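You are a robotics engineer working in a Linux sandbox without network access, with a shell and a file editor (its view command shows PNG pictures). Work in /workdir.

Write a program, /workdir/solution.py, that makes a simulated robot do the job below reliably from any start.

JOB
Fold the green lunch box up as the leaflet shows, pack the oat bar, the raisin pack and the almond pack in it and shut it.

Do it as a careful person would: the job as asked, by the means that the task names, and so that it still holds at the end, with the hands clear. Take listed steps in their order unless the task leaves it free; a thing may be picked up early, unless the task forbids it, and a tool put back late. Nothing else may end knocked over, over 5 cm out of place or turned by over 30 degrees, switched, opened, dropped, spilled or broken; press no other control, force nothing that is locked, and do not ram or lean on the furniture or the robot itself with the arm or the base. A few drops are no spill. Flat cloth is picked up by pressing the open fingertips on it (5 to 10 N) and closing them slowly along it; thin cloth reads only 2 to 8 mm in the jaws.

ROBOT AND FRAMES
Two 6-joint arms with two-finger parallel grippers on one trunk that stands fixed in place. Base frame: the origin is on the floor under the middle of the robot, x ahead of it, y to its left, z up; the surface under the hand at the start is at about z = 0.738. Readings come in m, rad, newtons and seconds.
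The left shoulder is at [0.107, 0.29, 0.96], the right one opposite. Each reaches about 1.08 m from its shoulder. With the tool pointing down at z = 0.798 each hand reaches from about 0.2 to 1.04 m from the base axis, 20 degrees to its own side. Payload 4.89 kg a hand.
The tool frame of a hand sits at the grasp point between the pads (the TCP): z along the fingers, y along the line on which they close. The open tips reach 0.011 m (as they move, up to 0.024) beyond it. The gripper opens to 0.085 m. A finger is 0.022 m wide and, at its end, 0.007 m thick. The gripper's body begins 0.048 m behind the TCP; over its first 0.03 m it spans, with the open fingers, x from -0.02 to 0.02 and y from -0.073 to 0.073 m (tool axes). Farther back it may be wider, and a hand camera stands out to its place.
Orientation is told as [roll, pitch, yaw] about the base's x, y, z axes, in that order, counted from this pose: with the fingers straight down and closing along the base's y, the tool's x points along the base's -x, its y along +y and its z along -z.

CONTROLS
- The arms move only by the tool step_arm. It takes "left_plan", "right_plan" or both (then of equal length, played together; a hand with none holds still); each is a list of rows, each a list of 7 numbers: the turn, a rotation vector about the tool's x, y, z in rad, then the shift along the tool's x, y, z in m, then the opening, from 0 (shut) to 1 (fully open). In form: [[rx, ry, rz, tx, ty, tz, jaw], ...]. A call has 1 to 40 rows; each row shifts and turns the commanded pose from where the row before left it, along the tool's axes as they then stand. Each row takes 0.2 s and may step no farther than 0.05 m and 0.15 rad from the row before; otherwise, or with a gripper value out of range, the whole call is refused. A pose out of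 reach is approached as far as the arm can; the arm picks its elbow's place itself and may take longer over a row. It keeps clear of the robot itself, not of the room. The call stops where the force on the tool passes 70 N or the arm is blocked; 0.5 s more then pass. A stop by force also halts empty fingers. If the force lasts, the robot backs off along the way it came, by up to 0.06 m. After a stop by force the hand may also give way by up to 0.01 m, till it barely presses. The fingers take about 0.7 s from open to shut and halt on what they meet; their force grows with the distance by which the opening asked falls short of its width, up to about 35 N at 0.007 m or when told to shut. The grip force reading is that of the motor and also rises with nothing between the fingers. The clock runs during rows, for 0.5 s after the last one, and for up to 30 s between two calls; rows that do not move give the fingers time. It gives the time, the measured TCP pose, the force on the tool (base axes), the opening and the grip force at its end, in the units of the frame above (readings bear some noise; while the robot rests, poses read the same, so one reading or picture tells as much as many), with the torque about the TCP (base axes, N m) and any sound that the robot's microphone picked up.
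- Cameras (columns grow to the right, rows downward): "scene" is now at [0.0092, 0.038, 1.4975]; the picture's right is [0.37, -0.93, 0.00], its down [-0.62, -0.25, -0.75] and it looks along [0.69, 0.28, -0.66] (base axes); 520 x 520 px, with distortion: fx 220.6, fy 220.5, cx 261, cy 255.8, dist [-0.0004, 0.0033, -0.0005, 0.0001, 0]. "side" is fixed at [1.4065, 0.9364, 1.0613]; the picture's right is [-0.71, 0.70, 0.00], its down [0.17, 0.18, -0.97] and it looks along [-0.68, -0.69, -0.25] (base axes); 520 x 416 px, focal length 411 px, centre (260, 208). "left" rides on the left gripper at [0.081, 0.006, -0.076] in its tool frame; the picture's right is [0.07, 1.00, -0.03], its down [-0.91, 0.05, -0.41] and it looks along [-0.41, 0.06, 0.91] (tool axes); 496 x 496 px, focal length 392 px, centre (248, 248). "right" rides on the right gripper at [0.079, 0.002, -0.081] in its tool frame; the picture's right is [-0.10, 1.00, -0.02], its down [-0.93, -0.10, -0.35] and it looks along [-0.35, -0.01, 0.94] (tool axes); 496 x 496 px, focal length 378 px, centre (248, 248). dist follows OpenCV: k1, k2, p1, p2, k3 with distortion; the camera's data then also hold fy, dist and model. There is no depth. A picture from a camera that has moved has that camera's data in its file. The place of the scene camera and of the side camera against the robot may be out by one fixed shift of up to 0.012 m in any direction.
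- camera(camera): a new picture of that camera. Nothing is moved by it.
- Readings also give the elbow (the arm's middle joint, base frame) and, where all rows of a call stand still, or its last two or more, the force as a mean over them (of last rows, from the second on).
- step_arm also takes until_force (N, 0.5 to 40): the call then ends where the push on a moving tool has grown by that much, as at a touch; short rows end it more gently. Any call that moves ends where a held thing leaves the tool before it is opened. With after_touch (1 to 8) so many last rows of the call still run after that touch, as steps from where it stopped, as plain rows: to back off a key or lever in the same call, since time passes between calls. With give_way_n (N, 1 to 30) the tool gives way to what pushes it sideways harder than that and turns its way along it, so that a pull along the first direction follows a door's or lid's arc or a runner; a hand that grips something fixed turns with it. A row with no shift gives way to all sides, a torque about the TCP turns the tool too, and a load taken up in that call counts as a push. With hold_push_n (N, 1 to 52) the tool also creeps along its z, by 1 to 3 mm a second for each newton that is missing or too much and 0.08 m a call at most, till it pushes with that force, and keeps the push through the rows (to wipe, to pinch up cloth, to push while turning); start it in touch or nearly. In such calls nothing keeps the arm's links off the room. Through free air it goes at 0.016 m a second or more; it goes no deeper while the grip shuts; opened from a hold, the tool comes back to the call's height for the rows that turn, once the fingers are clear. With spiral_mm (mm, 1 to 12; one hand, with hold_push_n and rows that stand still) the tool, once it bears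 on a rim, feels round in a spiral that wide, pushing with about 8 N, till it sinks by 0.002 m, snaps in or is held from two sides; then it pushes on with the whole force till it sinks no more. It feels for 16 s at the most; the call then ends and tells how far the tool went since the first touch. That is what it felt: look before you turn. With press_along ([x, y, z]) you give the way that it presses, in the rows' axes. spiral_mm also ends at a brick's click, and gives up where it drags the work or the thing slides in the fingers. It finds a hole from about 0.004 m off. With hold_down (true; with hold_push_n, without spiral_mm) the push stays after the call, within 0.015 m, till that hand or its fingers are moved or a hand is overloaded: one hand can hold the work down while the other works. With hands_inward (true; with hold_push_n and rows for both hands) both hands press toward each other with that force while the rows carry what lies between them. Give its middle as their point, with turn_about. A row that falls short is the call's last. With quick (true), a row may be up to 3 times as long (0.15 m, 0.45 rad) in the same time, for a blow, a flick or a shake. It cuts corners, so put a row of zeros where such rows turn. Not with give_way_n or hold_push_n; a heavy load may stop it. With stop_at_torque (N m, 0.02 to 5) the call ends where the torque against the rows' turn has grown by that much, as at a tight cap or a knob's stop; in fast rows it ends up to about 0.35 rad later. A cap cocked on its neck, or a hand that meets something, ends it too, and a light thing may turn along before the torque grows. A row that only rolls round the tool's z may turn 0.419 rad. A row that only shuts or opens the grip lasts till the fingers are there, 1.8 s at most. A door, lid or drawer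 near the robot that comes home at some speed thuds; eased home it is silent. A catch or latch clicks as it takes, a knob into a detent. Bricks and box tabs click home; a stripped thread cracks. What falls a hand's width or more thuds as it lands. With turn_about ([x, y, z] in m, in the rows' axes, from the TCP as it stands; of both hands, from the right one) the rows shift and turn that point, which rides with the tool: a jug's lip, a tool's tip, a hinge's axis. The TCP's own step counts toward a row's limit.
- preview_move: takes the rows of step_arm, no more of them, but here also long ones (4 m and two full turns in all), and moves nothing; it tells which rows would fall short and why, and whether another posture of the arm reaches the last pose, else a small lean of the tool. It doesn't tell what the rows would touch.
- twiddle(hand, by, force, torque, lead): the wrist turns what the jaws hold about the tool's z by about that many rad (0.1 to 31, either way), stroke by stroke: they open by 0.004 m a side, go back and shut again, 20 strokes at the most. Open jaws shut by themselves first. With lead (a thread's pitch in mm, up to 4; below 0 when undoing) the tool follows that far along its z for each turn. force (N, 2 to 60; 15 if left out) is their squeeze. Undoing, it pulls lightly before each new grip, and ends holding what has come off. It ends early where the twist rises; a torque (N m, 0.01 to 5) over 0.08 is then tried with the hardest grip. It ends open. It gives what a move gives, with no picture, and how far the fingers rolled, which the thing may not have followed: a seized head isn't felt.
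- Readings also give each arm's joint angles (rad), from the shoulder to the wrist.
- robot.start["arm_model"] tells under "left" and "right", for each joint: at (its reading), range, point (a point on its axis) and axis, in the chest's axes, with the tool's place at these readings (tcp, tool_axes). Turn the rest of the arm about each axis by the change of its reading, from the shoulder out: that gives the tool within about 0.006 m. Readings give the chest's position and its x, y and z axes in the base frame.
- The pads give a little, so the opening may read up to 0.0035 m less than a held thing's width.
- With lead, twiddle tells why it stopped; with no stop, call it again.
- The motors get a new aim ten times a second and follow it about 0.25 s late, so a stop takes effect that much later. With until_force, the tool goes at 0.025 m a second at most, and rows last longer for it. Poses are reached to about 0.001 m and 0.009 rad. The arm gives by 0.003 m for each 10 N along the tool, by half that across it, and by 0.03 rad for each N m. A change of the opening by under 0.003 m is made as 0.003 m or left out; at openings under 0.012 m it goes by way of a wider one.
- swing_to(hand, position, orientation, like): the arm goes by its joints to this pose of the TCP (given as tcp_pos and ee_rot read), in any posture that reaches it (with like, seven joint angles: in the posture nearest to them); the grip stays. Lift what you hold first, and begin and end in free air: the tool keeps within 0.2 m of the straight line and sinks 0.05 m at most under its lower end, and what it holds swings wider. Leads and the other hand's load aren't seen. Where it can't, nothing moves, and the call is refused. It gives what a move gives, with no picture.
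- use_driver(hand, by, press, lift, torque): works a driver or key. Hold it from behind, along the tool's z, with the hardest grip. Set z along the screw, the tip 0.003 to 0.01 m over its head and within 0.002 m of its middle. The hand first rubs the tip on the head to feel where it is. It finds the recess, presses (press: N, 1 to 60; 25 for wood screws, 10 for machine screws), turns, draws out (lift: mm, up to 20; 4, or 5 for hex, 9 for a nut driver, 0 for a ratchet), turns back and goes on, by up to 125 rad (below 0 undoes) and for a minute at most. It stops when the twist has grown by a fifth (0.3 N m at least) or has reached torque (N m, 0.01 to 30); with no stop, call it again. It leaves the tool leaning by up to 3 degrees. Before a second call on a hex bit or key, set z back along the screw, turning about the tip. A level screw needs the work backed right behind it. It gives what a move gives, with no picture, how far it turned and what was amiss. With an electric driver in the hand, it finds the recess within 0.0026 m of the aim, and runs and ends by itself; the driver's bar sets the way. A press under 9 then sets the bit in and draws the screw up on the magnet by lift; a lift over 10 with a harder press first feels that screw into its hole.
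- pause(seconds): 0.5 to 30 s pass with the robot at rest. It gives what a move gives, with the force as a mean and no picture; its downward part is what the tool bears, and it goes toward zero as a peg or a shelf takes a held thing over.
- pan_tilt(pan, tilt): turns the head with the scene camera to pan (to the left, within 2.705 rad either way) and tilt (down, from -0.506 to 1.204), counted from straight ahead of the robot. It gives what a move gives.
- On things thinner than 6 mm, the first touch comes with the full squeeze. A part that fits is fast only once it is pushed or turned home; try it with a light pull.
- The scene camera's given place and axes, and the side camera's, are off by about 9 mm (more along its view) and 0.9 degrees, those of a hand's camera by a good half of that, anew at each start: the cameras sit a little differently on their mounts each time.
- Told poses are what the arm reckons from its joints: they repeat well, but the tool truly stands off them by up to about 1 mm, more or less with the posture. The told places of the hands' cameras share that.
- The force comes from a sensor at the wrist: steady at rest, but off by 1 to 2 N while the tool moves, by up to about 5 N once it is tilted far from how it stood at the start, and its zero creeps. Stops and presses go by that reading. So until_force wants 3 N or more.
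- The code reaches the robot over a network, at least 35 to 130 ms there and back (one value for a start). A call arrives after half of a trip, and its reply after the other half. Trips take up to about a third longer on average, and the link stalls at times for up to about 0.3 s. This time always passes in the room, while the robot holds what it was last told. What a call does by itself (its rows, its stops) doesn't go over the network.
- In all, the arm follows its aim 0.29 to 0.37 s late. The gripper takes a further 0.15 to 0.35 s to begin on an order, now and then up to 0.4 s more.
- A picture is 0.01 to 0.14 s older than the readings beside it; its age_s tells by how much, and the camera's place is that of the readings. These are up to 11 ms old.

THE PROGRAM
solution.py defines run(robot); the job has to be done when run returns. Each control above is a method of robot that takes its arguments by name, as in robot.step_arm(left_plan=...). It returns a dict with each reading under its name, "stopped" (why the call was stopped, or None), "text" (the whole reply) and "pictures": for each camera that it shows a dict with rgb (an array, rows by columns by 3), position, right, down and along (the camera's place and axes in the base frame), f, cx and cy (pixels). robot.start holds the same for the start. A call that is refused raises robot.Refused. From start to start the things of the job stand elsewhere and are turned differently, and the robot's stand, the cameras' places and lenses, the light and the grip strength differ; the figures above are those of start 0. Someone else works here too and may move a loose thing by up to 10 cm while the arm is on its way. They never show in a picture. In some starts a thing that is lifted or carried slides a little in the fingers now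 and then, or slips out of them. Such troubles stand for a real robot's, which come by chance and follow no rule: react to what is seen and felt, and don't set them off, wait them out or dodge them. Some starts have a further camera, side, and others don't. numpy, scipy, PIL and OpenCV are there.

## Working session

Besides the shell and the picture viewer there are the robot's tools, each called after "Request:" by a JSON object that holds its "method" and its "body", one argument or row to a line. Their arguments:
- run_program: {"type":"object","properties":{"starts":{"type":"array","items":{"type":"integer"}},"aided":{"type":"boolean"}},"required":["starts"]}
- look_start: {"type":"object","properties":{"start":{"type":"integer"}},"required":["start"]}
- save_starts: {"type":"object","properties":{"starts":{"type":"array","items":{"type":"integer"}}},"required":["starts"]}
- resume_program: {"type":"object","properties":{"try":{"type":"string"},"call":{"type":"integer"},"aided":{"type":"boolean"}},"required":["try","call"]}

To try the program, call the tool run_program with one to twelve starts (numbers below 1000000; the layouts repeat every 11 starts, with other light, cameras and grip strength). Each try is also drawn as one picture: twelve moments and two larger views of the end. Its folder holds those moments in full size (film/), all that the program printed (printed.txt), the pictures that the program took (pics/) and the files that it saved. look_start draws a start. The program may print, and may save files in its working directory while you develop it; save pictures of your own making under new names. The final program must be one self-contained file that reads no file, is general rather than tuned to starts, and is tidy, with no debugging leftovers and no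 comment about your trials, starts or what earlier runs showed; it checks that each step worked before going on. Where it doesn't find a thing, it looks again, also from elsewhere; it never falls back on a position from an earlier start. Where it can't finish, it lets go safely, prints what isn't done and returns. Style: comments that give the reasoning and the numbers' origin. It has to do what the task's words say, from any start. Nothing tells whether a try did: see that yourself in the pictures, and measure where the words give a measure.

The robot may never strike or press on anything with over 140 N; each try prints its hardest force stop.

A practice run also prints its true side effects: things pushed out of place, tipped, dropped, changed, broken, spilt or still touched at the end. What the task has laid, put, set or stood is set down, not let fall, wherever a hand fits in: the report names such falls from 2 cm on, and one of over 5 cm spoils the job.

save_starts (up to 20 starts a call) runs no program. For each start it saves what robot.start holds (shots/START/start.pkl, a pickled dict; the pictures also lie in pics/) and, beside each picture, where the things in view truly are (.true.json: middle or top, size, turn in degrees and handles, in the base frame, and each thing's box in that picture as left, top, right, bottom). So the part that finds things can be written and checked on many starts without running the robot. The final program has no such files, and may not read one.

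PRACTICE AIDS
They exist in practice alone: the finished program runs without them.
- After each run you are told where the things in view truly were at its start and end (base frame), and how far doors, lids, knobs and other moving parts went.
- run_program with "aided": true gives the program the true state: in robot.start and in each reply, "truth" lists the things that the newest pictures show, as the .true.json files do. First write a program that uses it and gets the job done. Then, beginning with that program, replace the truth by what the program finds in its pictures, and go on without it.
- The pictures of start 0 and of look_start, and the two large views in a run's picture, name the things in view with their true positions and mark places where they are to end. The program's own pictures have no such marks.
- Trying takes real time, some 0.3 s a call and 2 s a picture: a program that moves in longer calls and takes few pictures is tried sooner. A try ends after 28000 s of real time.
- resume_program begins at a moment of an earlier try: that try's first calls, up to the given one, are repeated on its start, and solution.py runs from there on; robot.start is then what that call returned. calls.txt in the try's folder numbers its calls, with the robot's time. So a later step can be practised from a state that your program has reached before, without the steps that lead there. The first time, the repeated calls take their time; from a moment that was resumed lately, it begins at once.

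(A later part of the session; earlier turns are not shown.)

Request:
{"method": "run_program", "body": {
  "starts": [171,172,173,174,175,176,177,178,179,180,181]
}}

```text
start 171: the program ran to its end; ended at 1536 s after 589 calls; force stops 0; side effects: none; picture: runs/079_start171/film.png
truly, at the start (base frame, m): green lunch box middle [0.747, 0.312, 0.736], turned -113.0 degrees; oat bar middle [0.682, 0.021, 0.742], turned 63.0 degrees; green lunch box inside top [0.751, 0.311, 0.738], turned -113.0 degrees; raisin pack middle [1.116, 0.354, 0.742], turned -32.0 degrees; almond pack middle [0.919, 0.584, 0.743], turned -125.0 degrees; green lunch box right inner wall middle [0.678, 0.147, 0.736], turned to -0.0 degrees (shut 90.0, open 0.0); green lunch box front wall middle [0.672, 0.344, 0.736], turned to -0.0 degrees (shut 90.0, open 0.0); green lunch box left front ear middle [0.716, 0.446, 0.736], turned to 0.0 degrees (shut 90.0, open 0.0); green lunch box right wall top middle [0.689, 0.175, 0.736], turned to -0.0 degrees (shut 90.0, open 0.0); green lunch box right front ear middle [0.63, 0.241, 0.736], turned to 0.0 degrees (shut 90.0, open 0.0); green lunch box right outer wall middle [0.701, 0.203, 0.736], turned to 0.0 degrees (shut 90.0, open 0.0); green lunch box right back ear middle [0.778, 0.179, 0.736], turned to -0.0 degrees (shut 90.0, open 0.0); green lunch box left outer wall middle [0.793, 0.422, 0.736], turned to 0.0 degrees (shut 90.0, open 0.0); green lunch box left wall top middle [0.805, 0.45, 0.736], turned to -0.0 degrees (shut 90.0, open 0.0); green lunch box left inner wall middle [0.817, 0.478, 0.736], turned to -0.0 degrees (shut 90.0, open 0.0); green lunch box right lid wing middle [0.858, 0.158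, 0.736], turned to 0.0 degrees (shut 90.0, open 0.0)
truly, at the end (base frame, m): green lunch box middle [0.558, 0.013, 0.736], turned -108.0 degrees; oat bar middle [0.565, 0.022, 0.761], turned 42.0 degrees; green lunch box inside top [0.562, 0.012, 0.738], turned -108.0 degrees; raisin pack middle [0.553, -0.018, 0.745], turned -18.0 degrees; almond pack middle [0.572, 0.045, 0.746], turned 161.0 degrees; green lunch box right wall top middle [0.531, -0.07, 0.791], turned to 91.3 degrees (shut 90.0, open 0.0); green lunch box left wall top middle [0.586, 0.096, 0.791], turned to 88.9 degrees (shut 90.0, open 0.0); green lunch box left front ear middle [0.557, 0.106, 0.763], turned to 89.5 degrees (shut 90.0, open 0.0)
truly, parts that move: green lunch box right inner wall turns from 90 (shut) to 0 (open) degrees: -0 at the start, -0 to 109.5 on the way, 88 at the end; green lunch box front wall turns from 90 (shut) to 0 (open) degrees: -0 at the start, -0 to 138.2 on the way, 89.2 at the end; green lunch box left front ear turns from 90 (shut) to 0 (open) degrees: 0 at the start, -7.3 to 142.9 on the way, 89.5 at the end; green lunch box right wall top turns from 90 (shut) to 0 (open) degrees: -0 at the start, -0 to 99 on the way, 91.3 at the end; green lunch box right front ear turns from 90 (shut) to 0 (open) degrees: 0 at the start, -7.3 to 141.8 on the way, 89.5 at the end; green lunch box right outer wall turns from 90 (shut) to 0 (open) degrees: 0 at the start, 0 to 90.5 on the way, 89.5 at the end; green lunch box right back ear turns from 90 (shut) to 0 (open) degrees: -0 at the start, -21.8 to 140.4 on the way, 89.5 at the end; green lunch box left outer wall turns from 90 (shut) to 0 (open) degrees: 0 at the start, 0 to 90.4 on the way, 89.5 at the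 end

start 172: the program ran to its end; ended at 1638 s after 620 calls; force stops 0; side effects: none; picture: runs/079_start172/film.png
truly, at the start (base frame, m): green lunch box middle [0.779, 0.308, 0.749], turned -112.0 degrees; oat bar middle [1.02, 0.473, 0.756], turned 14.0 degrees; green lunch box inside top [0.783, 0.306, 0.75], turned -112.0 degrees; raisin pack middle [0.679, -0.115, 0.754], turned -180.0 degrees; almond pack middle [1.061, 0.389, 0.755], turned -12.0 degrees; green lunch box right inner wall middle [0.712, 0.141, 0.749], turned to -0.0 degrees (shut 90.0, open 0.0); green lunch box front wall middle [0.704, 0.338, 0.748], turned to -0.0 degrees (shut 90.0, open 0.0); green lunch box right front ear middle [0.663, 0.235, 0.748], turned to 0.0 degrees (shut 90.0, open 0.0); green lunch box right wall top middle [0.723, 0.169, 0.749], turned to -0.0 degrees (shut 90.0, open 0.0); green lunch box right outer wall middle [0.735, 0.198, 0.749], turned to 0.0 degrees (shut 90.0, open 0.0); green lunch box left front ear middle [0.746, 0.44, 0.748], turned to 0.0 degrees (shut 90.0, open 0.0); green lunch box right back ear middle [0.812, 0.175, 0.749], turned to -0.0 degrees (shut 90.0, open 0.0); green lunch box left outer wall middle [0.824, 0.417, 0.749], turned to 0.0 degrees (shut 90.0, open 0.0); green lunch box left wall top middle [0.835, 0.446, 0.749], turned to -0.0 degrees (shut 90.0, open 0.0); green lunch box right lid wing middle [0.893, 0.155, 0.748], turned to 0.0 degrees (shut 90.0, open 0.0)
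truly, at the end (base frame, m): green lunch box middle [0.57, -0.037, 0.748], turned -107.0 degrees; oat bar middle [0.571, -0.043, 0.775], turned -77.0 degrees; green lunch box inside top [0.574, -0.038, 0.75], turned -107.0 degrees; raisin pack middle [0.566, -0.067, 0.757], turned 164.0 degrees; almond pack middle [0.582, -0.002, 0.758], turned -17.0 degrees; green lunch box right wall top middle [0.545, -0.121, 0.804], turned to 88.5 degrees (shut 90.0, open 0.0); green lunch box right outer wall middle [0.544, -0.124, 0.776], turned to 89.5 degrees (shut 90.0, open 0.0); green lunch box right front ear middle [0.516, -0.112, 0.775], turned to 89.5 degrees (shut 90.0, open 0.0); green lunch box right lid wing middle [0.548, -0.111, 0.782], turned to 95.3 degrees (shut 90.0, open 0.0); green lunch box right inner wall middle [0.546, -0.117, 0.777], turned to 90.7 degrees (shut 90.0, open 0.0); green lunch box right back ear middle [0.574, -0.129, 0.774], turned to 89.5 degrees (shut 90.0, open 0.0)
truly, parts that move: green lunch box right inner wall turns from 90 (shut) to 0 (open) degrees: -0 at the start, -0 to 109.7 on the way, 90.7 at the end; green lunch box front wall turns from 90 (shut) to 0 (open) degrees: -0 at the start, -0 to 137.8 on the way, 89.1 at the end; green lunch box right front ear turns from 90 (shut) to 0 (open) degrees: 0 at the start, -6.5 to 143.7 on the way, 89.5 at the end; green lunch box right wall top turns from 90 (shut) to 0 (open) degrees: -0 at the start, -0 to 98.7 on the way, 88.5 at the end; green lunch box right outer wall turns from 90 (shut) to 0 (open) degrees: 0 at the start, 0 to 90.5 on the way, 89.5 at the end; green lunch box left front ear turns from 90 (shut) to 0 (open) degrees: 0 at the start, -6.5 to 141.7 on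 the way, 89.5 at the end; green lunch box right back ear turns from 90 (shut) to 0 (open) degrees: -0 at the start, -24.4 to 140.3 on the way, 89.5 at the end; green lunch box left outer wall turns from 90 (shut) to 0 (open) degrees: 0 at the start, 0 to 90.4 on the way, 89.5 at the end
pack the almond pack: it slipped out of the fingers
pack the almond pack: the fingers shut without the almond pack
pack the raisin pack: it slipped out of the fingers

start 173: the program ran to its end; ended at 1508 s after 568 calls; force stops 0; side effects: none; picture: runs/079_start173/film.png
truly, at the start (base frame, m): green lunch box middle [0.769, 0.359, 0.732], turned -143.0 degrees; oat bar middle [0.643, 0.081, 0.738], turned 9.0 degrees; green lunch box inside top [0.771, 0.356, 0.734], turned -143.0 degrees; raisin pack middle [1.047, 0.438, 0.738], turned -19.0 degrees; almond pack middle [0.865, 0.653, 0.738], turned -110.0 degrees; bagged loaf middle [0.736, -0.21, 0.894], turned -115.0 degrees; green lunch box right front ear middle [0.632, 0.358, 0.732], turned to 0.0 degrees (shut 90.0, open 0.0); green lunch box right inner wall middle [0.624, 0.252, 0.732], turned to -0.0 degrees (shut 90.0, open 0.0); green lunch box right lid wing middle [0.785, 0.17, 0.732], turned to 0.0 degrees (shut 90.0, open 0.0); green lunch box right back ear middle [0.727, 0.229, 0.732], turned to -0.0 degrees (shut 90.0, open 0.0); green lunch box right wall top middle [0.649, 0.27, 0.732], turned to -0.0 degrees (shut 90.0, open 0.0); green lunch box front wall middle [0.72, 0.425, 0.732], turned to -0.0 degrees (shut 90.0, open 0.0); green lunch box right outer wall middle [0.673, 0.289, 0.732], turned to 0.0 degrees (shut 90.0, open 0.0)
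truly, at the end (base frame, m): green lunch box middle [0.517, 0.108, 0.732], turned -111.0 degrees; oat bar middle [0.525, 0.116, 0.757], turned 39.0 degrees; green lunch box inside top [0.521, 0.107, 0.734], turned -111.0 degrees; raisin pack middle [0.509, 0.076, 0.741], turned -21.0 degrees; almond pack middle [0.533, 0.135, 0.741], turned 159.0 degrees; green lunch box left wall top middle [0.549, 0.19, 0.787], turned to 90.0 degrees (shut 90.0, open 0.0); green lunch box left front ear middle [0.52, 0.201, 0.759], turned to 89.5 degrees (shut 90.0, open 0.0); green lunch box left lid wing middle [0.545, 0.181, 0.766], turned to 94.0 degrees (shut 90.0, open 0.0); green lunch box left outer wall middle [0.55, 0.193, 0.76], turned to 89.5 degrees (shut 90.0, open 0.0); green lunch box left inner wall middle [0.547, 0.186, 0.76], turned to 89.2 degrees (shut 90.0, open 0.0); bagged loaf middle [0.736, -0.21, 0.894], turned -115.0 degrees; green lunch box lid middle [0.518, 0.108, 0.786], turned to 89.8 degrees (shut 90.0, open 0.0); green lunch box tuck flap middle [0.469, 0.127, 0.761], turned to 89.7 degrees (shut 90.0, open 0.0); green lunch box front wall middle [0.466, 0.128, 0.759], turned to 89.2 degrees (shut 90.0, open 0.0); green lunch box left back ear middle [0.577, 0.179, 0.758], turned to 89.5 degrees (shut 90.0, open 0.0)
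truly, parts that move: green lunch box right front ear turns from 90 (shut) to 0 (open) degrees: 0 at the start, -8.3 to 142.3 on the way, 89.5 at the end; green lunch box right inner wall turns from 90 (shut) to 0 (open) degrees: -0 at the start, -0 to 109 on the way, 87.9 at the end; green lunch box right lid wing turns from 90 (shut) to 0 (open) degrees: 0 at the start, 0 to 171.9 on the way, 94.8 at the end; green lunch box right back ear turns from 90 (shut) to 0 (open) degrees: -0 at the start, -22.1 to 142.9 on the way, 89.5 at the end; green lunch box right wall top turns from 90 (shut) to 0 (open) degrees: -0 at the start, -0 to 98.7 on the way, 91.3 at the end; green lunch box front wall turns from 90 (shut) to 0 (open) degrees: -0 at the start, -0 to 138.7 on the way, 89.2 at the end; green lunch box right outer wall turns from 90 (shut) to 0 (open) degrees: 0 at the start, 0 to 90.5 on the way, 89.5 at the end; green lunch box back wall turns from 90 (shut) to 0 (open) degrees: -0 at the start, -0 to 145.6 on the way, 91.1 at the end

start 174: the program ran to its end; ended at 1618 s after 624 calls; force stops 0; side effects: none; picture: runs/079_start174/film.png
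truly, at the start (base frame, m): green lunch box middle [0.783, 0.165, 0.736], turned -157.0 degrees; oat bar middle [1.022, 0.145, 0.743], turned 20.0 degrees; green lunch box inside top [0.784, 0.162, 0.738], turned -157.0 degrees; raisin pack middle [0.553, 0.0, 0.742], turned 170.0 degrees; almond pack middle [1.034, 0.311, 0.743], turned -87.0 degrees; green lunch box right lid wing middle [0.753, -0.023, 0.736], turned to 0.0 degrees (shut 90.0, open 0.0); green lunch box right back ear middle [0.711, 0.049, 0.736], turned to -0.0 degrees (shut 90.0, open 0.0); green lunch box right inner wall middle [0.617, 0.096, 0.736], turned to -0.0 degrees (shut 90.0, open 0.0); green lunch box right wall top middle [0.645, 0.108, 0.736], turned to -0.0 degrees (shut 90.0, open 0.0); green lunch box right outer wall middle [0.674, 0.12, 0.736], turned to 0.0 degrees (shut 90.0, open 0.0); green lunch box tuck flap middle [0.874, -0.054, 0.736], turned to 0.0 degrees (shut 90.0, open 0.0); green lunch box front wall middle [0.752, 0.24, 0.736], turned to -0.0 degrees (shut 90.0, open 0.0); green lunch box lid middle [0.845, 0.016, 0.736], turned to 0.0 degrees (shut 90.0, open 0.0); green lunch box right front ear middle [0.65, 0.197, 0.736], turned to 0.0 degrees (shut 90.0, open 0.0); green lunch box back wall middle [0.814, 0.09, 0.736], turned to -0.0 degrees (shut 90.0, open 0.0); green lunch box left front ear middle [0.855, 0.282, 0.736], turned to 0.0 degrees (shut 90.0, open 0.0)
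truly, at the end (base frame, m): green lunch box middle [0.554, -0.062, 0.736], turned -111.0 degrees; oat bar middle [0.555, -0.067, 0.762], turned -81.0 degrees; green lunch box inside top [0.558, -0.063, 0.738], turned -111.0 degrees; raisin pack middle [0.549, -0.094, 0.745], turned 158.0 degrees; almond pack middle [0.568, -0.032, 0.746], turned -22.0 degrees; green lunch box right wall top middle [0.522, -0.144, 0.791], turned to 91.3 degrees (shut 90.0, open 0.0); green lunch box right outer wall middle [0.521, -0.147, 0.764], turned to 89.5 degrees (shut 90.0, open 0.0); green lunch box right front ear middle [0.493, -0.132, 0.763], turned to 89.5 degrees (shut 90.0, open 0.0); green lunch box right lid wing middle [0.526, -0.134, 0.769], turned to 94.8 degrees (shut 90.0, open 0.0); green lunch box right inner wall middle [0.523, -0.14, 0.764], turned to 87.9 degrees (shut 90.0, open 0.0); green lunch box right back ear middle [0.55, -0.154, 0.762], turned to 89.5 degrees (shut 90.0, open 0.0); green lunch box lid middle [0.554, -0.062, 0.789], turned to 91.0 degrees (shut 90.0, open 0.0)
truly, parts that move: green lunch box right lid wing turns from 90 (shut) to 0 (open) degrees: 0 at the start, 0 to 172 on the way, 94.8 at the end; green lunch box right back ear turns from 90 (shut) to 0 (open) degrees: -0 at the start, -24.7 to 138.5 on the way, 89.5 at the end; green lunch box right inner wall turns from 90 (shut) to 0 (open) degrees: -0 at the start, -0 to 109.7 on the way, 87.9 at the end; green lunch box right wall top turns from 90 (shut) to 0 (open) degrees: -0 at the start, -0 to 98.6 on the way, 91.3 at the end; green lunch box right outer wall turns from 90 (shut) to 0 (open) degrees: 0 at the start, 0 to 90.5 on the way, 89.5 at the end; green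 lunch box tuck flap turns from 90 (shut) to 0 (open) degrees: 0 at the start, 0 to 114.5 on the way, 88.5 at the end; green lunch box front wall turns from 90 (shut) to 0 (open) degrees: -0 at the start, -0 to 138.3 on the way, 89.2 at the end; green lunch box lid turns from 90 (shut) to 0 (open) degrees: 0 at the start, -12.9 to 91 on the way, 91 at the end
pack the oat bar: the fingers missed the oat bar

start 175: the program ran to its end; ended at 1616 s after 618 calls; force stops 0; side effects: none; picture: runs/079_start175/film.png
truly, at the start (base frame, m): green lunch box middle [0.734, 0.398, 0.741], turned -106.0 degrees; oat bar middle [0.906, 0.584, 0.747], turned 79.0 degrees; green lunch box inside top [0.738, 0.397, 0.742], turned -106.0 degrees; raisin pack middle [1.115, 0.498, 0.747], turned 68.0 degrees; almond pack middle [0.585, 0.069, 0.747], turned -93.0 degrees; green lunch box right inner wall middle [0.685, 0.225, 0.741], turned to -0.0 degrees (shut 90.0, open 0.0); green lunch box right wall top middle [0.694, 0.254, 0.741], turned to -0.0 degrees (shut 90.0, open 0.0); green lunch box right front ear middle [0.627, 0.313, 0.741], turned to 0.0 degrees (shut 90.0, open 0.0); green lunch box right outer wall middle [0.702, 0.284, 0.741], turned to 0.0 degrees (shut 90.0, open 0.0); green lunch box front wall middle [0.656, 0.42, 0.74], turned to -0.0 degrees (shut 90.0, open 0.0); green lunch box left front ear middle [0.688, 0.526, 0.74], turned to 0.0 degrees (shut 90.0, open 0.0); green lunch box right back ear middle [0.781, 0.269, 0.741], turned to -0.0 degrees (shut 90.0, open 0.0)
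truly, at the end (base frame, m): green lunch box middle [0.522, 0.017, 0.74], turned -86.0 degrees; oat bar middle [0.526, 0.011, 0.765], turned -56.0 degrees; green lunch box inside top [0.526, 0.017, 0.742], turned -86.0 degrees; raisin pack middle [0.525, 0.049, 0.75], turned 4.0 degrees; almond pack middle [0.529, -0.015, 0.75], turned -176.0 degrees; green lunch box left wall top middle [0.516, 0.104, 0.796], turned to 85.6 degrees (shut 90.0, open 0.0); green lunch box left front ear middle [0.485, 0.102, 0.767], turned to 89.5 degrees (shut 90.0, open 0.0); green lunch box left outer wall middle [0.515, 0.108, 0.768], turned to 89.5 degrees (shut 90.0, open 0.0); green lunch box left inner wall middle [0.516, 0.1, 0.769], turned to 93.6 degrees (shut 90.0, open 0.0); green lunch box left lid wing middle [0.517, 0.094, 0.774], turned to 94.7 degrees (shut 90.0, open 0.0); green lunch box right wall top middle [0.528, -0.071, 0.796], turned to 88.2 degrees (shut 90.0, open 0.0); green lunch box left back ear middle [0.545, 0.106, 0.766], turned to 89.5 degrees (shut 90.0, open 0.0); green lunch box right front ear middle [0.498, -0.073, 0.767], turned to 89.5 degrees (shut 90.0, open 0.0)
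truly, parts that move: green lunch box right inner wall turns from 90 (shut) to 0 (open) degrees: -0 at the start, -0 to 109.5 on the way, 91 at the end; green lunch box right wall top turns from 90 (shut) to 0 (open) degrees: -0 at the start, -0 to 98.8 on the way, 88.2 at the end; green lunch box right front ear turns from 90 (shut) to 0 (open) degrees: 0 at the start, -8.4 to 141.8 on the way, 89.5 at the end; green lunch box right outer wall turns from 90 (shut) to 0 (open) degrees: 0 at the start, 0 to 90.5 on the way, 89.5 at the end; green lunch box front wall turns from 90 (shut) to 0 (open) degrees: -0 at the start, -0 to 138.8 on the way, 89.1 at the end; green lunch box left front ear turns from 90 (shut) to 0 (open) degrees: 0 at the start, -8.4 to 141 on the way, 89.5 at the end; green lunch box right back ear turns from 90 (shut) to 0 (open) degrees: -0 at the start, -21.2 to 140.7 on the way, 89.5 at the end; green lunch box back wall turns from 90 (shut) to 0 (open) degrees: -0 at the start, -0 to 145.3 on the way, 91.3 at the end

start 176: the program ran to its end; ended at 1628 s after 590 calls; force stops 0; side effects: none; picture: runs/079_start176/film.png
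truly, at the start (base frame, m): green lunch box middle [0.788, 0.311, 0.739], turned -148.0 degrees; oat bar middle [1.1, 0.37, 0.746], turned -80.0 degrees; green lunch box inside top [0.79, 0.307, 0.741], turned -148.0 degrees; raisin pack middle [0.569, 0.049, 0.745], turned 63.0 degrees; almond pack middle [0.989, 0.563, 0.745], turned -96.0 degrees; green lunch box right inner wall middle [0.636, 0.215, 0.739], turned to -0.0 degrees (shut 90.0, open 0.0); green lunch box right wall top middle [0.662, 0.231, 0.739], turned to -0.0 degrees (shut 90.0, open 0.0); green lunch box right back ear middle [0.737, 0.184, 0.739], turned to -0.0 degrees (shut 90.0, open 0.0); green lunch box right lid wing middle [0.79, 0.12, 0.739], turned to 0.0 degrees (shut 90.0, open 0.0); green lunch box right outer wall middle [0.688, 0.248, 0.739], turned to 0.0 degrees (shut 90.0, open 0.0); green lunch box right front ear middle [0.652, 0.32, 0.739], turned to 0.0 degrees (shut 90.0, open 0.0); green lunch box lid middle [0.874, 0.174, 0.739], turned to 0.0 degrees (shut 90.0, open 0.0); green lunch box back wall middle [0.832, 0.241, 0.739], turned to -0.0 degrees (shut 90.0, open 0.0); green lunch box front wall middle [0.745, 0.379, 0.739], turned to -0.0 degrees (shut 90.0, open 0.0)
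truly, at the end (base frame, m): green lunch box middle [0.54, -0.016, 0.739], turned -107.0 degrees; oat bar middle [0.54, -0.018, 0.764], turned -77.0 degrees; green lunch box inside top [0.544, -0.018, 0.741], turned -107.0 degrees; raisin pack middle [0.536, -0.047, 0.748], turned -17.0 degrees; almond pack middle [0.556, 0.013, 0.748], turned 163.0 degrees; green lunch box right wall top middle [0.514, -0.1, 0.794], turned to 91.1 degrees (shut 90.0, open 0.0); green lunch box right outer wall middle [0.513, -0.103, 0.767], turned to 89.5 degrees (shut 90.0, open 0.0); green lunch box right front ear middle [0.485, -0.091, 0.766], turned to 89.5 degrees (shut 90.0, open 0.0); green lunch box right lid wing middle [0.517, -0.091, 0.772], turned to 93.8 degrees (shut 90.0, open 0.0); green lunch box right inner wall middle [0.515, -0.097, 0.767], turned to 88.1 degrees (shut 90.0, open 0.0); green lunch box right back ear middle [0.543, -0.109, 0.765], turned to 89.5 degrees (shut 90.0, open 0.0); green lunch box left wall top middle [0.566, 0.067, 0.794], turned to 89.1 degrees (shut 90.0, open 0.0)
truly, parts that move: green lunch box right inner wall turns from 90 (shut) to 0 (open) degrees: -0 at the start, -0 to 109.5 on the way, 88.1 at the end; green lunch box right wall top turns from 90 (shut) to 0 (open) degrees: -0 at the start, -0 to 98.7 on the way, 91.1 at the end; green lunch box right back ear turns from 90 (shut) to 0 (open) degrees: -0 at the start, -24.1 to 141.4 on the way, 89.5 at the end; green lunch box right lid wing turns from 90 (shut) to 0 (open) degrees: 0 at the start, 0 to 169.6 on the way, 93.8 at the end; green lunch box right outer wall turns from 90 (shut) to 0 (open) degrees: 0 at the start, 0 to 90.5 on the way, 89.5 at the end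; green lunch box right front ear turns from 90 (shut) to 0 (open) degrees: 0 at the start, -7.9 to 144.1 on the way, 89.5 at the end; green lunch box lid turns from 90 (shut) to 0 (open) degrees: 0 at the start, -12.5 to 91.1 on the way, 91.1 at the end; green lunch box back wall turns from 90 (shut) to 0 (open) degrees: -0 at the start, -0 to 146.4 on the way, 91.3 at the end

start 177: the program ran to its end; ended at 1595 s after 609 calls; force stops 0; side effects: none; picture: runs/079_start177/film.png
truly, at the start (base frame, m): green lunch box middle [0.736, 0.367, 0.738], turned -155.0 degrees; oat bar middle [0.895, 0.695, 0.744], turned 116.0 degrees; green lunch box inside top [0.737, 0.363, 0.739], turned -155.0 degrees; raisin pack middle [0.98, 0.481, 0.745], turned -92.0 degrees; almond pack middle [0.448, 0.119, 0.744], turned 104.0 degrees; green lunch box right front ear middle [0.601, 0.393, 0.738], turned to 0.0 degrees (shut 90.0, open 0.0); green lunch box front wall middle [0.702, 0.44, 0.738], turned to -0.0 degrees (shut 90.0, open 0.0); green lunch box right lid wing middle [0.713, 0.178, 0.738], turned to 0.0 degrees (shut 90.0, open 0.0); green lunch box right back ear middle [0.668, 0.248, 0.738], turned to -0.0 degrees (shut 90.0, open 0.0); green lunch box right inner wall middle [0.572, 0.292, 0.738], turned to -0.0 degrees (shut 90.0, open 0.0); green lunch box left front ear middle [0.803, 0.486, 0.738], turned to 0.0 degrees (shut 90.0, open 0.0); green lunch box right outer wall middle [0.628, 0.317, 0.738], turned to 0.0 degrees (shut 90.0, open 0.0); green lunch box right wall top middle [0.6, 0.304, 0.738], turned to -0.0 degrees (shut 90.0, open 0.0); green lunch box tuck flap middle [0.835, 0.151, 0.738], turned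 to 0.0 degrees (shut 90.0, open 0.0); green lunch box lid middle [0.803, 0.22, 0.738], turned to 0.0 degrees (shut 90.0, open 0.0); green lunch box back wall middle [0.77, 0.292, 0.738], turned to -0.0 degrees (shut 90.0, open 0.0)
truly, at the end (base frame, m): green lunch box middle [0.52, 0.015, 0.738], turned -85.0 degrees; oat bar middle [0.525, 0.008, 0.763], turned 125.0 degrees; green lunch box inside top [0.524, 0.016, 0.739], turned -85.0 degrees; raisin pack middle [0.525, -0.015, 0.748], turned -174.0 degrees; almond pack middle [0.521, 0.05, 0.747], turned -175.0 degrees; green lunch box left wall top middle [0.513, 0.103, 0.793], turned to 90.9 degrees (shut 90.0, open 0.0); green lunch box left front ear middle [0.482, 0.1, 0.764], turned to 89.5 degrees (shut 90.0, open 0.0); green lunch box left outer wall middle [0.512, 0.106, 0.765], turned to 89.5 degrees (shut 90.0, open 0.0); green lunch box right wall top middle [0.528, -0.072, 0.793], turned to 88.5 degrees (shut 90.0, open 0.0); green lunch box left lid wing middle [0.514, 0.093, 0.771], turned to 95.0 degrees (shut 90.0, open 0.0); green lunch box left inner wall middle [0.513, 0.099, 0.766], turned to 88.4 degrees (shut 90.0, open 0.0); green lunch box left back ear middle [0.542, 0.105, 0.763], turned to 89.5 degrees (shut 90.0, open 0.0); green lunch box right front ear middle [0.498, -0.075, 0.764], turned to 89.5 degrees (shut 90.0, open 0.0)
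truly, parts that move: green lunch box right front ear turns from 90 (shut) to 0 (open) degrees: 0 at the start, -8.8 to 144.1 on the way, 89.5 at the end; green lunch box front wall turns from 90 (shut) to 0 (open) degrees: -0 at the start, -0 to 138.9 on the way, 89.1 at the end; green lunch box right lid wing turns from 90 (shut) to 0 (open) degrees: 0 at the start, 0 to 171.7 on the way, 94.5 at the end; green lunch box right back ear turns from 90 (shut) to 0 (open) degrees: -0 at the start, -22.8 to 140.4 on the way, 89.5 at the end; green lunch box right inner wall turns from 90 (shut) to 0 (open) degrees: -0 at the start, -0 to 109.5 on the way, 90.7 at the end; green lunch box left front ear turns from 90 (shut) to 0 (open) degrees: 0 at the start, -8.8 to 151.8 on the way, 89.5 at the end; green lunch box right outer wall turns from 90 (shut) to 0 (open) degrees: 0 at the start, 0 to 90.4 on the way, 89.5 at the end; green lunch box right wall top turns from 90 (shut) to 0 (open) degrees: -0 at the start, -0 to 98.1 on the way, 88.5 at the end

start 178: the program ran to its end; ended at 1575 s after 602 calls; force stops 0; side effects: none; picture: runs/079_start178/film.png
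truly, at the start (base frame, m): green lunch box middle [0.748, -0.289, 0.735], turned 14.0 degrees; oat bar middle [0.508, -0.226, 0.741], turned 10.0 degrees; green lunch box inside top [0.747, -0.285, 0.736], turned 14.0 degrees; raisin pack middle [1.031, -0.336, 0.741], turned -141.0 degrees; almond pack middle [0.48, -0.329, 0.74], turned -47.0 degrees; green lunch box tuck flap middle [0.692, -0.058, 0.734], turned to 0.0 degrees (shut 90.0, open 0.0); green lunch box lid middle [0.71, -0.132, 0.734], turned to 0.0 degrees (shut 90.0, open 0.0); green lunch box left lid wing middle [0.613, -0.155, 0.734], turned to 0.0 degrees (shut 90.0, open 0.0); green lunch box right lid wing middle [0.806, -0.108, 0.734], turned to 0.0 degrees (shut 90.0, open 0.0); green lunch box back wall middle [0.728, -0.21, 0.734], turned to -0.0 degrees (shut 90.0, open 0.0); green lunch box left back ear middle [0.621, -0.237, 0.734], turned to 0.0 degrees (shut 90.0, open 0.0); green lunch box right back ear middle [0.837, -0.185, 0.734], turned to -0.0 degrees (shut 90.0, open 0.0); leaflet middle [0.969, 0.084, 0.866], turned -9.0 degrees; green lunch box left inner wall middle [0.573, -0.332, 0.735], turned to -0.0 degrees (shut 90.0, open 0.0); green lunch box left outer wall middle [0.633, -0.317, 0.735], turned to 0.0 degrees (shut 90.0, open 0.0); green lunch box left wall top middle [0.603, -0.324, 0.735], turned to -0.0 degrees (shut 90.0, open 0.0)
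truly, at the end (base frame, m): green lunch box middle [0.539, -0.196, 0.734], turned -70.0 degrees; oat bar middle [0.545, -0.201, 0.76], turned -40.0 degrees; green lunch box inside top [0.543, -0.194, 0.736], turned -70.0 degrees; raisin pack middle [0.553, -0.226, 0.744], turned -159.0 degrees; almond pack middle [0.532, -0.164, 0.743], turned 20.0 degrees; green lunch box right wall top middle [0.569, -0.278, 0.79], turned to 88.0 degrees (shut 90.0, open 0.0); green lunch box right front ear middle [0.54, -0.288, 0.761], turned to 89.5 degrees (shut 90.0, open 0.0); green lunch box right lid wing middle [0.566, -0.269, 0.767], turned to 94.5 degrees (shut 90.0, open 0.0); green lunch box right outer wall middle [0.57, -0.281, 0.762], turned to 89.5 degrees (shut 90.0, open 0.0); green lunch box right inner wall middle [0.568, -0.274, 0.763], turned to 91.2 degrees (shut 90.0, open 0.0); green lunch box front wall middle [0.488, -0.214, 0.762], turned to 89.1 degrees (shut 90.0, open 0.0); green lunch box lid middle [0.539, -0.195, 0.787], turned to 91.1 degrees (shut 90.0, open 0.0); green lunch box tuck flap middle [0.491, -0.213, 0.761], turned to 88.4 degrees (shut 90.0, open 0.0); green lunch box right back ear middle [0.597, -0.268, 0.76], turned to 89.5 degrees (shut 90.0, open 0.0); green lunch box left wall top middle [0.509, -0.113, 0.789], turned to 90.5 degrees (shut 90.0, open 0.0); green lunch box back wall middle [0.589, -0.177, 0.762], turned to 91.3 degrees (shut 90.0, open 0.0)
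truly, parts that move: green lunch box tuck flap turns from 90 (shut) to 0 (open) degrees: 0 at the start, 0 to 115.3 on the way, 88.4 at the end; green lunch box lid turns from 90 (shut) to 0 (open) degrees: 0 at the start, -12.1 to 91.1 on the way, 91.1 at the end; green lunch box left lid wing turns from 90 (shut) to 0 (open) degrees: 0 at the start, 0 to 170.5 on the way, 93.7 at the end; green lunch box right lid wing turns from 90 (shut) to 0 (open) degrees: 0 at the start, 0 to 172 on the way, 94.5 at the end; green lunch box back wall turns from 90 (shut) to 0 (open) degrees: -0 at the start, -0 to 146.1 on the way, 91.3 at the end; green lunch box left back ear turns from 90 (shut) to 0 (open) degrees: 0 at the start, -23.4 to 141.3 on the way, 89.5 at the end; green lunch box right back ear turns from 90 (shut) to 0 (open) degrees: -0 at the start, -23.4 to 133.1 on the way, 89.5 at the end; green lunch box left inner wall turns from 90 (shut) to 0 (open) degrees: -0 at the start, -0 to 109.8 on the way, 88.7 at the end

start 179: the program ran to its end; ended at 1681 s after 613 calls; force stops 0; side effects: none; picture: runs/079_start179/film.png
truly, at the start (base frame, m): green lunch box middle [0.76, -0.322, 0.737], turned -3.0 degrees; oat bar middle [0.578, -0.046, 0.744], turned 111.0 degrees; green lunch box inside top [0.761, -0.318, 0.739], turned -3.0 degrees; raisin pack middle [0.494, -0.141, 0.744], turned -176.0 degrees; almond pack middle [1.115, -0.377, 0.744], turned 0.0 degrees; green lunch box left front ear middle [0.646, -0.397, 0.737], turned to 0.0 degrees (shut 90.0, open 0.0); green lunch box front wall middle [0.757, -0.403, 0.737], turned to -0.0 degrees (shut 90.0, open 0.0); green lunch box left outer wall middle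 [0.642, -0.316, 0.737], turned to 0.0 degrees (shut 90.0, open 0.0); green lunch box left wall top middle [0.611, -0.315, 0.737], turned to -0.0 degrees (shut 90.0, open 0.0); green lunch box left inner wall middle [0.581, -0.313, 0.737], turned to -0.0 degrees (shut 90.0, open 0.0); green lunch box left lid wing middle [0.669, -0.155, 0.737], turned to 0.0 degrees (shut 90.0, open 0.0); green lunch box left back ear middle [0.653, -0.236, 0.737], turned to 0.0 degrees (shut 90.0, open 0.0); green lunch box right front ear middle [0.868, -0.407, 0.737], turned to 0.0 degrees (shut 90.0, open 0.0); leaflet middle [0.868, 0.122, 0.868], turned 13.0 degrees; green lunch box tuck flap middle [0.772, -0.084, 0.737], turned to 0.0 degrees (shut 90.0, open 0.0); green lunch box back wall middle [0.764, -0.24, 0.737], turned to -0.0 degrees (shut 90.0, open 0.0)
truly, at the end (base frame, m): green lunch box middle [0.531, -0.202, 0.737], turned -68.0 degrees; oat bar middle [0.535, -0.212, 0.764], turned -38.0 degrees; green lunch box inside top [0.534, -0.201, 0.738], turned -68.0 degrees; raisin pack middle [0.522, -0.17, 0.747], turned -159.0 degrees; almond pack middle [0.548, -0.231, 0.747], turned 22.0 degrees; green lunch box right wall top middle [0.564, -0.284, 0.792], turned to 87.8 degrees (shut 90.0, open 0.0); green lunch box right front ear middle [0.536, -0.295, 0.763], turned to 89.5 degrees (shut 90.0, open 0.0); green lunch box right lid wing middle [0.561, -0.274, 0.77], turned to 95.6 degrees (shut 90.0, open 0.0); green lunch box right outer wall middle [0.565, -0.287, 0.765], turned to 89.5 degrees (shut 90.0, open 0.0); green lunch box right inner wall middle [0.563, -0.28, 0.765], turned to 91.5 degrees (shut 90.0, open 0.0); green lunch box front wall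 middle [0.48, -0.223, 0.764], turned to 89.1 degrees (shut 90.0, open 0.0); green lunch box lid middle [0.531, -0.202, 0.79], turned to 90.9 degrees (shut 90.0, open 0.0); green lunch box tuck flap middle [0.483, -0.222, 0.764], turned to 88.7 degrees (shut 90.0, open 0.0); green lunch box right back ear middle [0.592, -0.272, 0.763], turned to 89.5 degrees (shut 90.0, open 0.0); green lunch box left wall top middle [0.497, -0.121, 0.792], turned to 91.2 degrees (shut 90.0, open 0.0); green lunch box back wall middle [0.58, -0.182, 0.765], turned to 91.3 degrees (shut 90.0, open 0.0)
truly, parts that move: green lunch box left front ear turns from 90 (shut) to 0 (open) degrees: 0 at the start, -8.7 to 142.4 on the way, 89.5 at the end; green lunch box front wall turns from 90 (shut) to 0 (open) degrees: -0 at the start, -0 to 138.9 on the way, 89.1 at the end; green lunch box left outer wall turns from 90 (shut) to 0 (open) degrees: 0 at the start, 0 to 90.5 on the way, 89.5 at the end; green lunch box left wall top turns from 90 (shut) to 0 (open) degrees: -0 at the start, -0 to 94 on the way, 91.2 at the end; green lunch box left inner wall turns from 90 (shut) to 0 (open) degrees: -0 at the start, -0 to 110.2 on the way, 88.1 at the end; green lunch box left lid wing turns from 90 (shut) to 0 (open) degrees: 0 at the start, -0.2 to 172 on the way, 95.4 at the end; green lunch box left back ear turns from 90 (shut) to 0 (open) degrees: 0 at the start, -20.1 to 141 on the way, 89.5 at the end; green lunch box right front ear turns from 90 (shut) to 0 (open) degrees: 0 at the start, -8.7 to 141.2 on the way, 89.5 at the end

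start 180: the program ran to its end; ended at 1600 s after 589 calls; force stops 0; side effects: none; picture: runs/079_start180/film.png
truly, at the start (base frame, m): green lunch box middle [0.739, 0.381, 0.739], turned -141.0 degrees; oat bar middle [0.623, 0.13, 0.745], turned -39.0 degrees; green lunch box inside top [0.741, 0.378, 0.74], turned -141.0 degrees; raisin pack middle [1.096, 0.502, 0.746], turned 5.0 degrees; almond pack middle [0.843, 0.581, 0.745], turned 169.0 degrees; green lunch box front wall middle [0.687, 0.444, 0.739], turned to -0.0 degrees (shut 90.0, open 0.0); green lunch box right front ear middle [0.602, 0.373, 0.739], turned to 0.0 degrees (shut 90.0, open 0.0); green lunch box left front ear middle [0.774, 0.513, 0.739], turned to 0.0 degrees (shut 90.0, open 0.0); green lunch box right inner wall middle [0.6, 0.267, 0.739], turned to -0.0 degrees (shut 90.0, open 0.0); green lunch box right back ear middle [0.704, 0.249, 0.739], turned to -0.0 degrees (shut 90.0, open 0.0); green lunch box right wall top middle [0.623, 0.287, 0.739], turned to -0.0 degrees (shut 90.0, open 0.0); green lunch box right lid wing middle [0.765, 0.192, 0.739], turned to 0.0 degrees (shut 90.0, open 0.0); green lunch box right outer wall middle [0.647, 0.306, 0.739], turned to 0.0 degrees (shut 90.0, open 0.0); green lunch box left outer wall middle [0.831, 0.456, 0.739], turned to 0.0 degrees (shut 90.0, open 0.0); green lunch box left wall top middle [0.854, 0.476, 0.739], turned to -0.0 degrees (shut 90.0, open 0.0); green lunch box left inner wall middle [0.878, 0.495, 0.739], turned to -0.0 degrees (shut 90.0, open 0.0)
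truly, at the end (base frame, m): green lunch box middle [0.53, 0.072, 0.739], turned -118.0 degrees; oat bar middle [0.538, 0.078, 0.765], turned 31.0 degrees; green lunch box inside top [0.533, 0.07, 0.74], turned -118.0 degrees; raisin pack middle [0.515, 0.044, 0.749], turned -28.0 degrees; almond pack middle [0.547, 0.096, 0.748], turned 151.0 degrees; green lunch box left wall top middle [0.571, 0.15, 0.794], turned to 89.5 degrees (shut 90.0, open 0.0); green lunch box left front ear middle [0.544, 0.164, 0.765], turned to 89.5 degrees (shut 90.0, open 0.0); green lunch box left lid wing middle [0.567, 0.141, 0.771], turned to 94.4 degrees (shut 90.0, open 0.0); green lunch box left outer wall middle [0.573, 0.152, 0.766], turned to 89.5 degrees (shut 90.0, open 0.0); green lunch box left inner wall middle [0.569, 0.146, 0.767], turned to 89.7 degrees (shut 90.0, open 0.0); green lunch box front wall middle [0.482, 0.098, 0.766], turned to 89.2 degrees (shut 90.0, open 0.0); green lunch box tuck flap middle [0.485, 0.096, 0.765], turned to 88.4 degrees (shut 90.0, open 0.0); green lunch box lid middle [0.53, 0.072, 0.791], turned to 91.2 degrees (shut 90.0, open 0.0); green lunch box left back ear middle [0.597, 0.135, 0.764], turned to 89.5 degrees (shut 90.0, open 0.0)
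truly, parts that move: green lunch box front wall turns from 90 (shut) to 0 (open) degrees: -0 at the start, -0 to 137.5 on the way, 89.2 at the end; green lunch box right front ear turns from 90 (shut) to 0 (open) degrees: 0 at the start, -5.7 to 137.6 on the way, 89.5 at the end; green lunch box left front ear turns from 90 (shut) to 0 (open) degrees: 0 at the start, -5.7 to 143.8 on the way, 89.5 at the end; green lunch box right inner wall turns from 90 (shut) to 0 (open) degrees: -0 at the start, -0 to 109.4 on the way, 88 at the end; green lunch box right back ear turns from 90 (shut) to 0 (open) degrees: -0 at the start, -21 to 140.8 on the way, 89.5 at the end; green lunch box right wall top turns from 90 (shut) to 0 (open) degrees: -0 at the start, -0 to 99 on the way, 91.2 at the end; green lunch box right lid wing turns from 90 (shut) to 0 (open) degrees: 0 at the start, 0 to 172 on the way, 95.4 at the end; green lunch box right outer wall turns from 90 (shut) to 0 (open) degrees: 0 at the start, 0 to 90.5 on the way, 89.5 at the end

start 181: the program ran to its end; ended at 1613 s after 594 calls; force stops 0; side effects: none; picture: runs/079_start181/film.png
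truly, at the start (base frame, m): green lunch box middle [0.795, 0.272, 0.738], turned -157.0 degrees; oat bar middle [1.002, 0.504, 0.745], turned 103.0 degrees; green lunch box inside top [0.796, 0.268, 0.74], turned -157.0 degrees; raisin pack middle [1.08, 0.343, 0.745], turned 20.0 degrees; almond pack middle [0.543, 0.075, 0.745], turned 142.0 degrees; green lunch box right front ear middle [0.661, 0.303, 0.738], turned to 0.0 degrees (shut 90.0, open 0.0); green lunch box right inner wall middle [0.629, 0.203, 0.738], turned to -0.0 degrees (shut 90.0, open 0.0); green lunch box right wall top middle [0.657, 0.215, 0.738], turned to -0.0 degrees (shut 90.0, open 0.0); green lunch box right outer wall middle [0.685, 0.226, 0.738], turned to 0.0 degrees (shut 90.0, open 0.0); green lunch box front wall middle [0.764, 0.347, 0.738], turned to -0.0 degrees (shut 90.0, open 0.0); green lunch box right back ear middle [0.723, 0.155, 0.738], turned to -0.0 degrees (shut 90.0, open 0.0); green lunch box right lid wing middle [0.765, 0.084, 0.738], turned to 0.0 degrees (shut 90.0, open 0.0); green lunch box left front ear middle [0.867, 0.388, 0.738], turned to 0.0 degrees (shut 90.0, open 0.0); green lunch box back wall middle [0.826, 0.196, 0.738], turned to -0.0 degrees (shut 90.0, open 0.0)
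truly, at the end (base frame, m): green lunch box middle [0.567, -0.004, 0.738], turned -114.0 degrees; oat bar middle [0.565, -0.011, 0.764], turned 96.0 degrees; green lunch box inside top [0.57, -0.005, 0.739], turned -114.0 degrees; raisin pack middle [0.557, -0.034, 0.748], turned -24.0 degrees; almond pack middle [0.581, 0.023, 0.748], turned 156.0 degrees; green lunch box right wall top middle [0.531, -0.084, 0.793], turned to 91.3 degrees (shut 90.0, open 0.0); green lunch box right outer wall middle [0.53, -0.087, 0.766], turned to 89.5 degrees (shut 90.0, open 0.0); green lunch box right back ear middle [0.559, -0.096, 0.764], turned to 89.5 degrees (shut 90.0, open 0.0); green lunch box right inner wall middle [0.533, -0.08, 0.766], turned to 87.9 degrees (shut 90.0, open 0.0); green lunch box right front ear middle [0.503, -0.071, 0.764], turned to 89.5 degrees (shut 90.0, open 0.0); green lunch box right lid wing middle [0.536, -0.075, 0.771], turned to 95.4 degrees (shut 90.0, open 0.0)
truly, parts that move: green lunch box right front ear turns from 90 (shut) to 0 (open) degrees: 0 at the start, -7 to 141.4 on the way, 89.5 at the end; green lunch box right inner wall turns from 90 (shut) to 0 (open) degrees: -0 at the start, -0 to 109.5 on the way, 87.9 at the end; green lunch box right wall top turns from 90 (shut) to 0 (open) degrees: -0 at the start, -0 to 98.2 on the way, 91.3 at the end; green lunch box right outer wall turns from 90 (shut) to 0 (open) degrees: 0 at the start, 0 to 90.5 on the way, 89.5 at the end; green lunch box front wall turns from 90 (shut) to 0 (open) degrees: -0 at the start, -0 to 138.1 on the way, 89.2 at the end; green lunch box right back ear turns from 90 (shut) to 0 (open) degrees: -0 at the start, -20.7 to 141 on the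 way, 89.5 at the end; green lunch box right lid wing turns from 90 (shut) to 0 (open) degrees: 0 at the start, 0 to 172 on the way, 95.4 at the end; green lunch box left front ear turns from 90 (shut) to 0 (open) degrees: 0 at the start, -7 to 143.6 on the way, 89.5 at the end
```

```bash
cd /workdir; python3 - <<'E'
import cv2,glob,os,numpy as np
tiles=[]
for r in sorted(glob.glob('runs/079_*')):
    ps=sorted(glob.glob(r+'/pics/*.png'),key=lambda p:int(os.path.basename(p).split('_')[0]))[-4:]
    row=[]
    for p in (ps[0],ps[3]):
        im=cv2.imread(p)[88:408,88:408]; im=(255*(im/255.)**0.65).astype(np.uint8)
        row.append(cv2.resize(im,(250,250),interpolation=cv2.INTER_AREA))
    t=np.hstack(row); cv2.putText(t,r[-3:],(4,20),0,0.7,(0,255,255),2); tiles.append(t)
tiles.append(np.zeros_like(tiles[0]))
cv2.imwrite('dev/ends.png',np.vstack([np.hstack(tiles[i:i+3]) for i in range(0,12,3)]))
E
cmp solution.py runs/079_start181/solution.py && cmp solution.py runs/078_start160/solution.py && echo "same file in both batches"; grep -H . runs/079_*/printed.txt
```

```text
same file in both batches
runs/079_start172/printed.txt:pack the almond pack: it slipped out of the fingers
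runs/079_start172/printed.txt:pack the almond pack: the fingers shut without the almond pack
runs/079_start172/printed.txt:pack the raisin pack: it slipped out of the fingers
runs/079_start174/printed.txt:pack the oat bar: the fingers missed the oat bar
```

View /workdir/dev/ends.png

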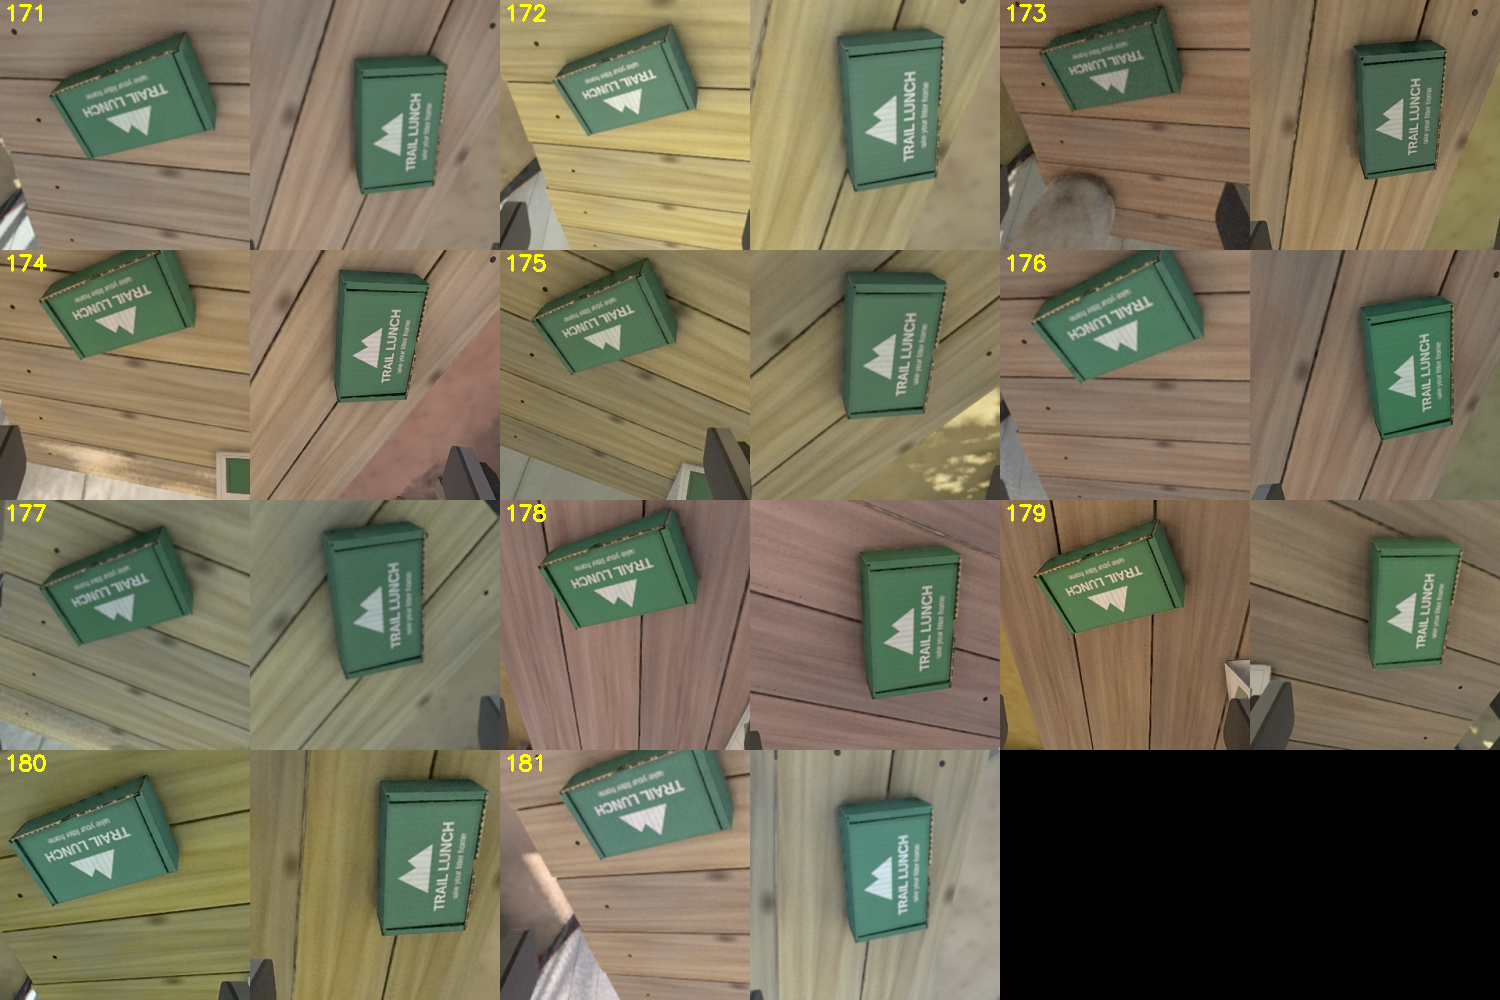

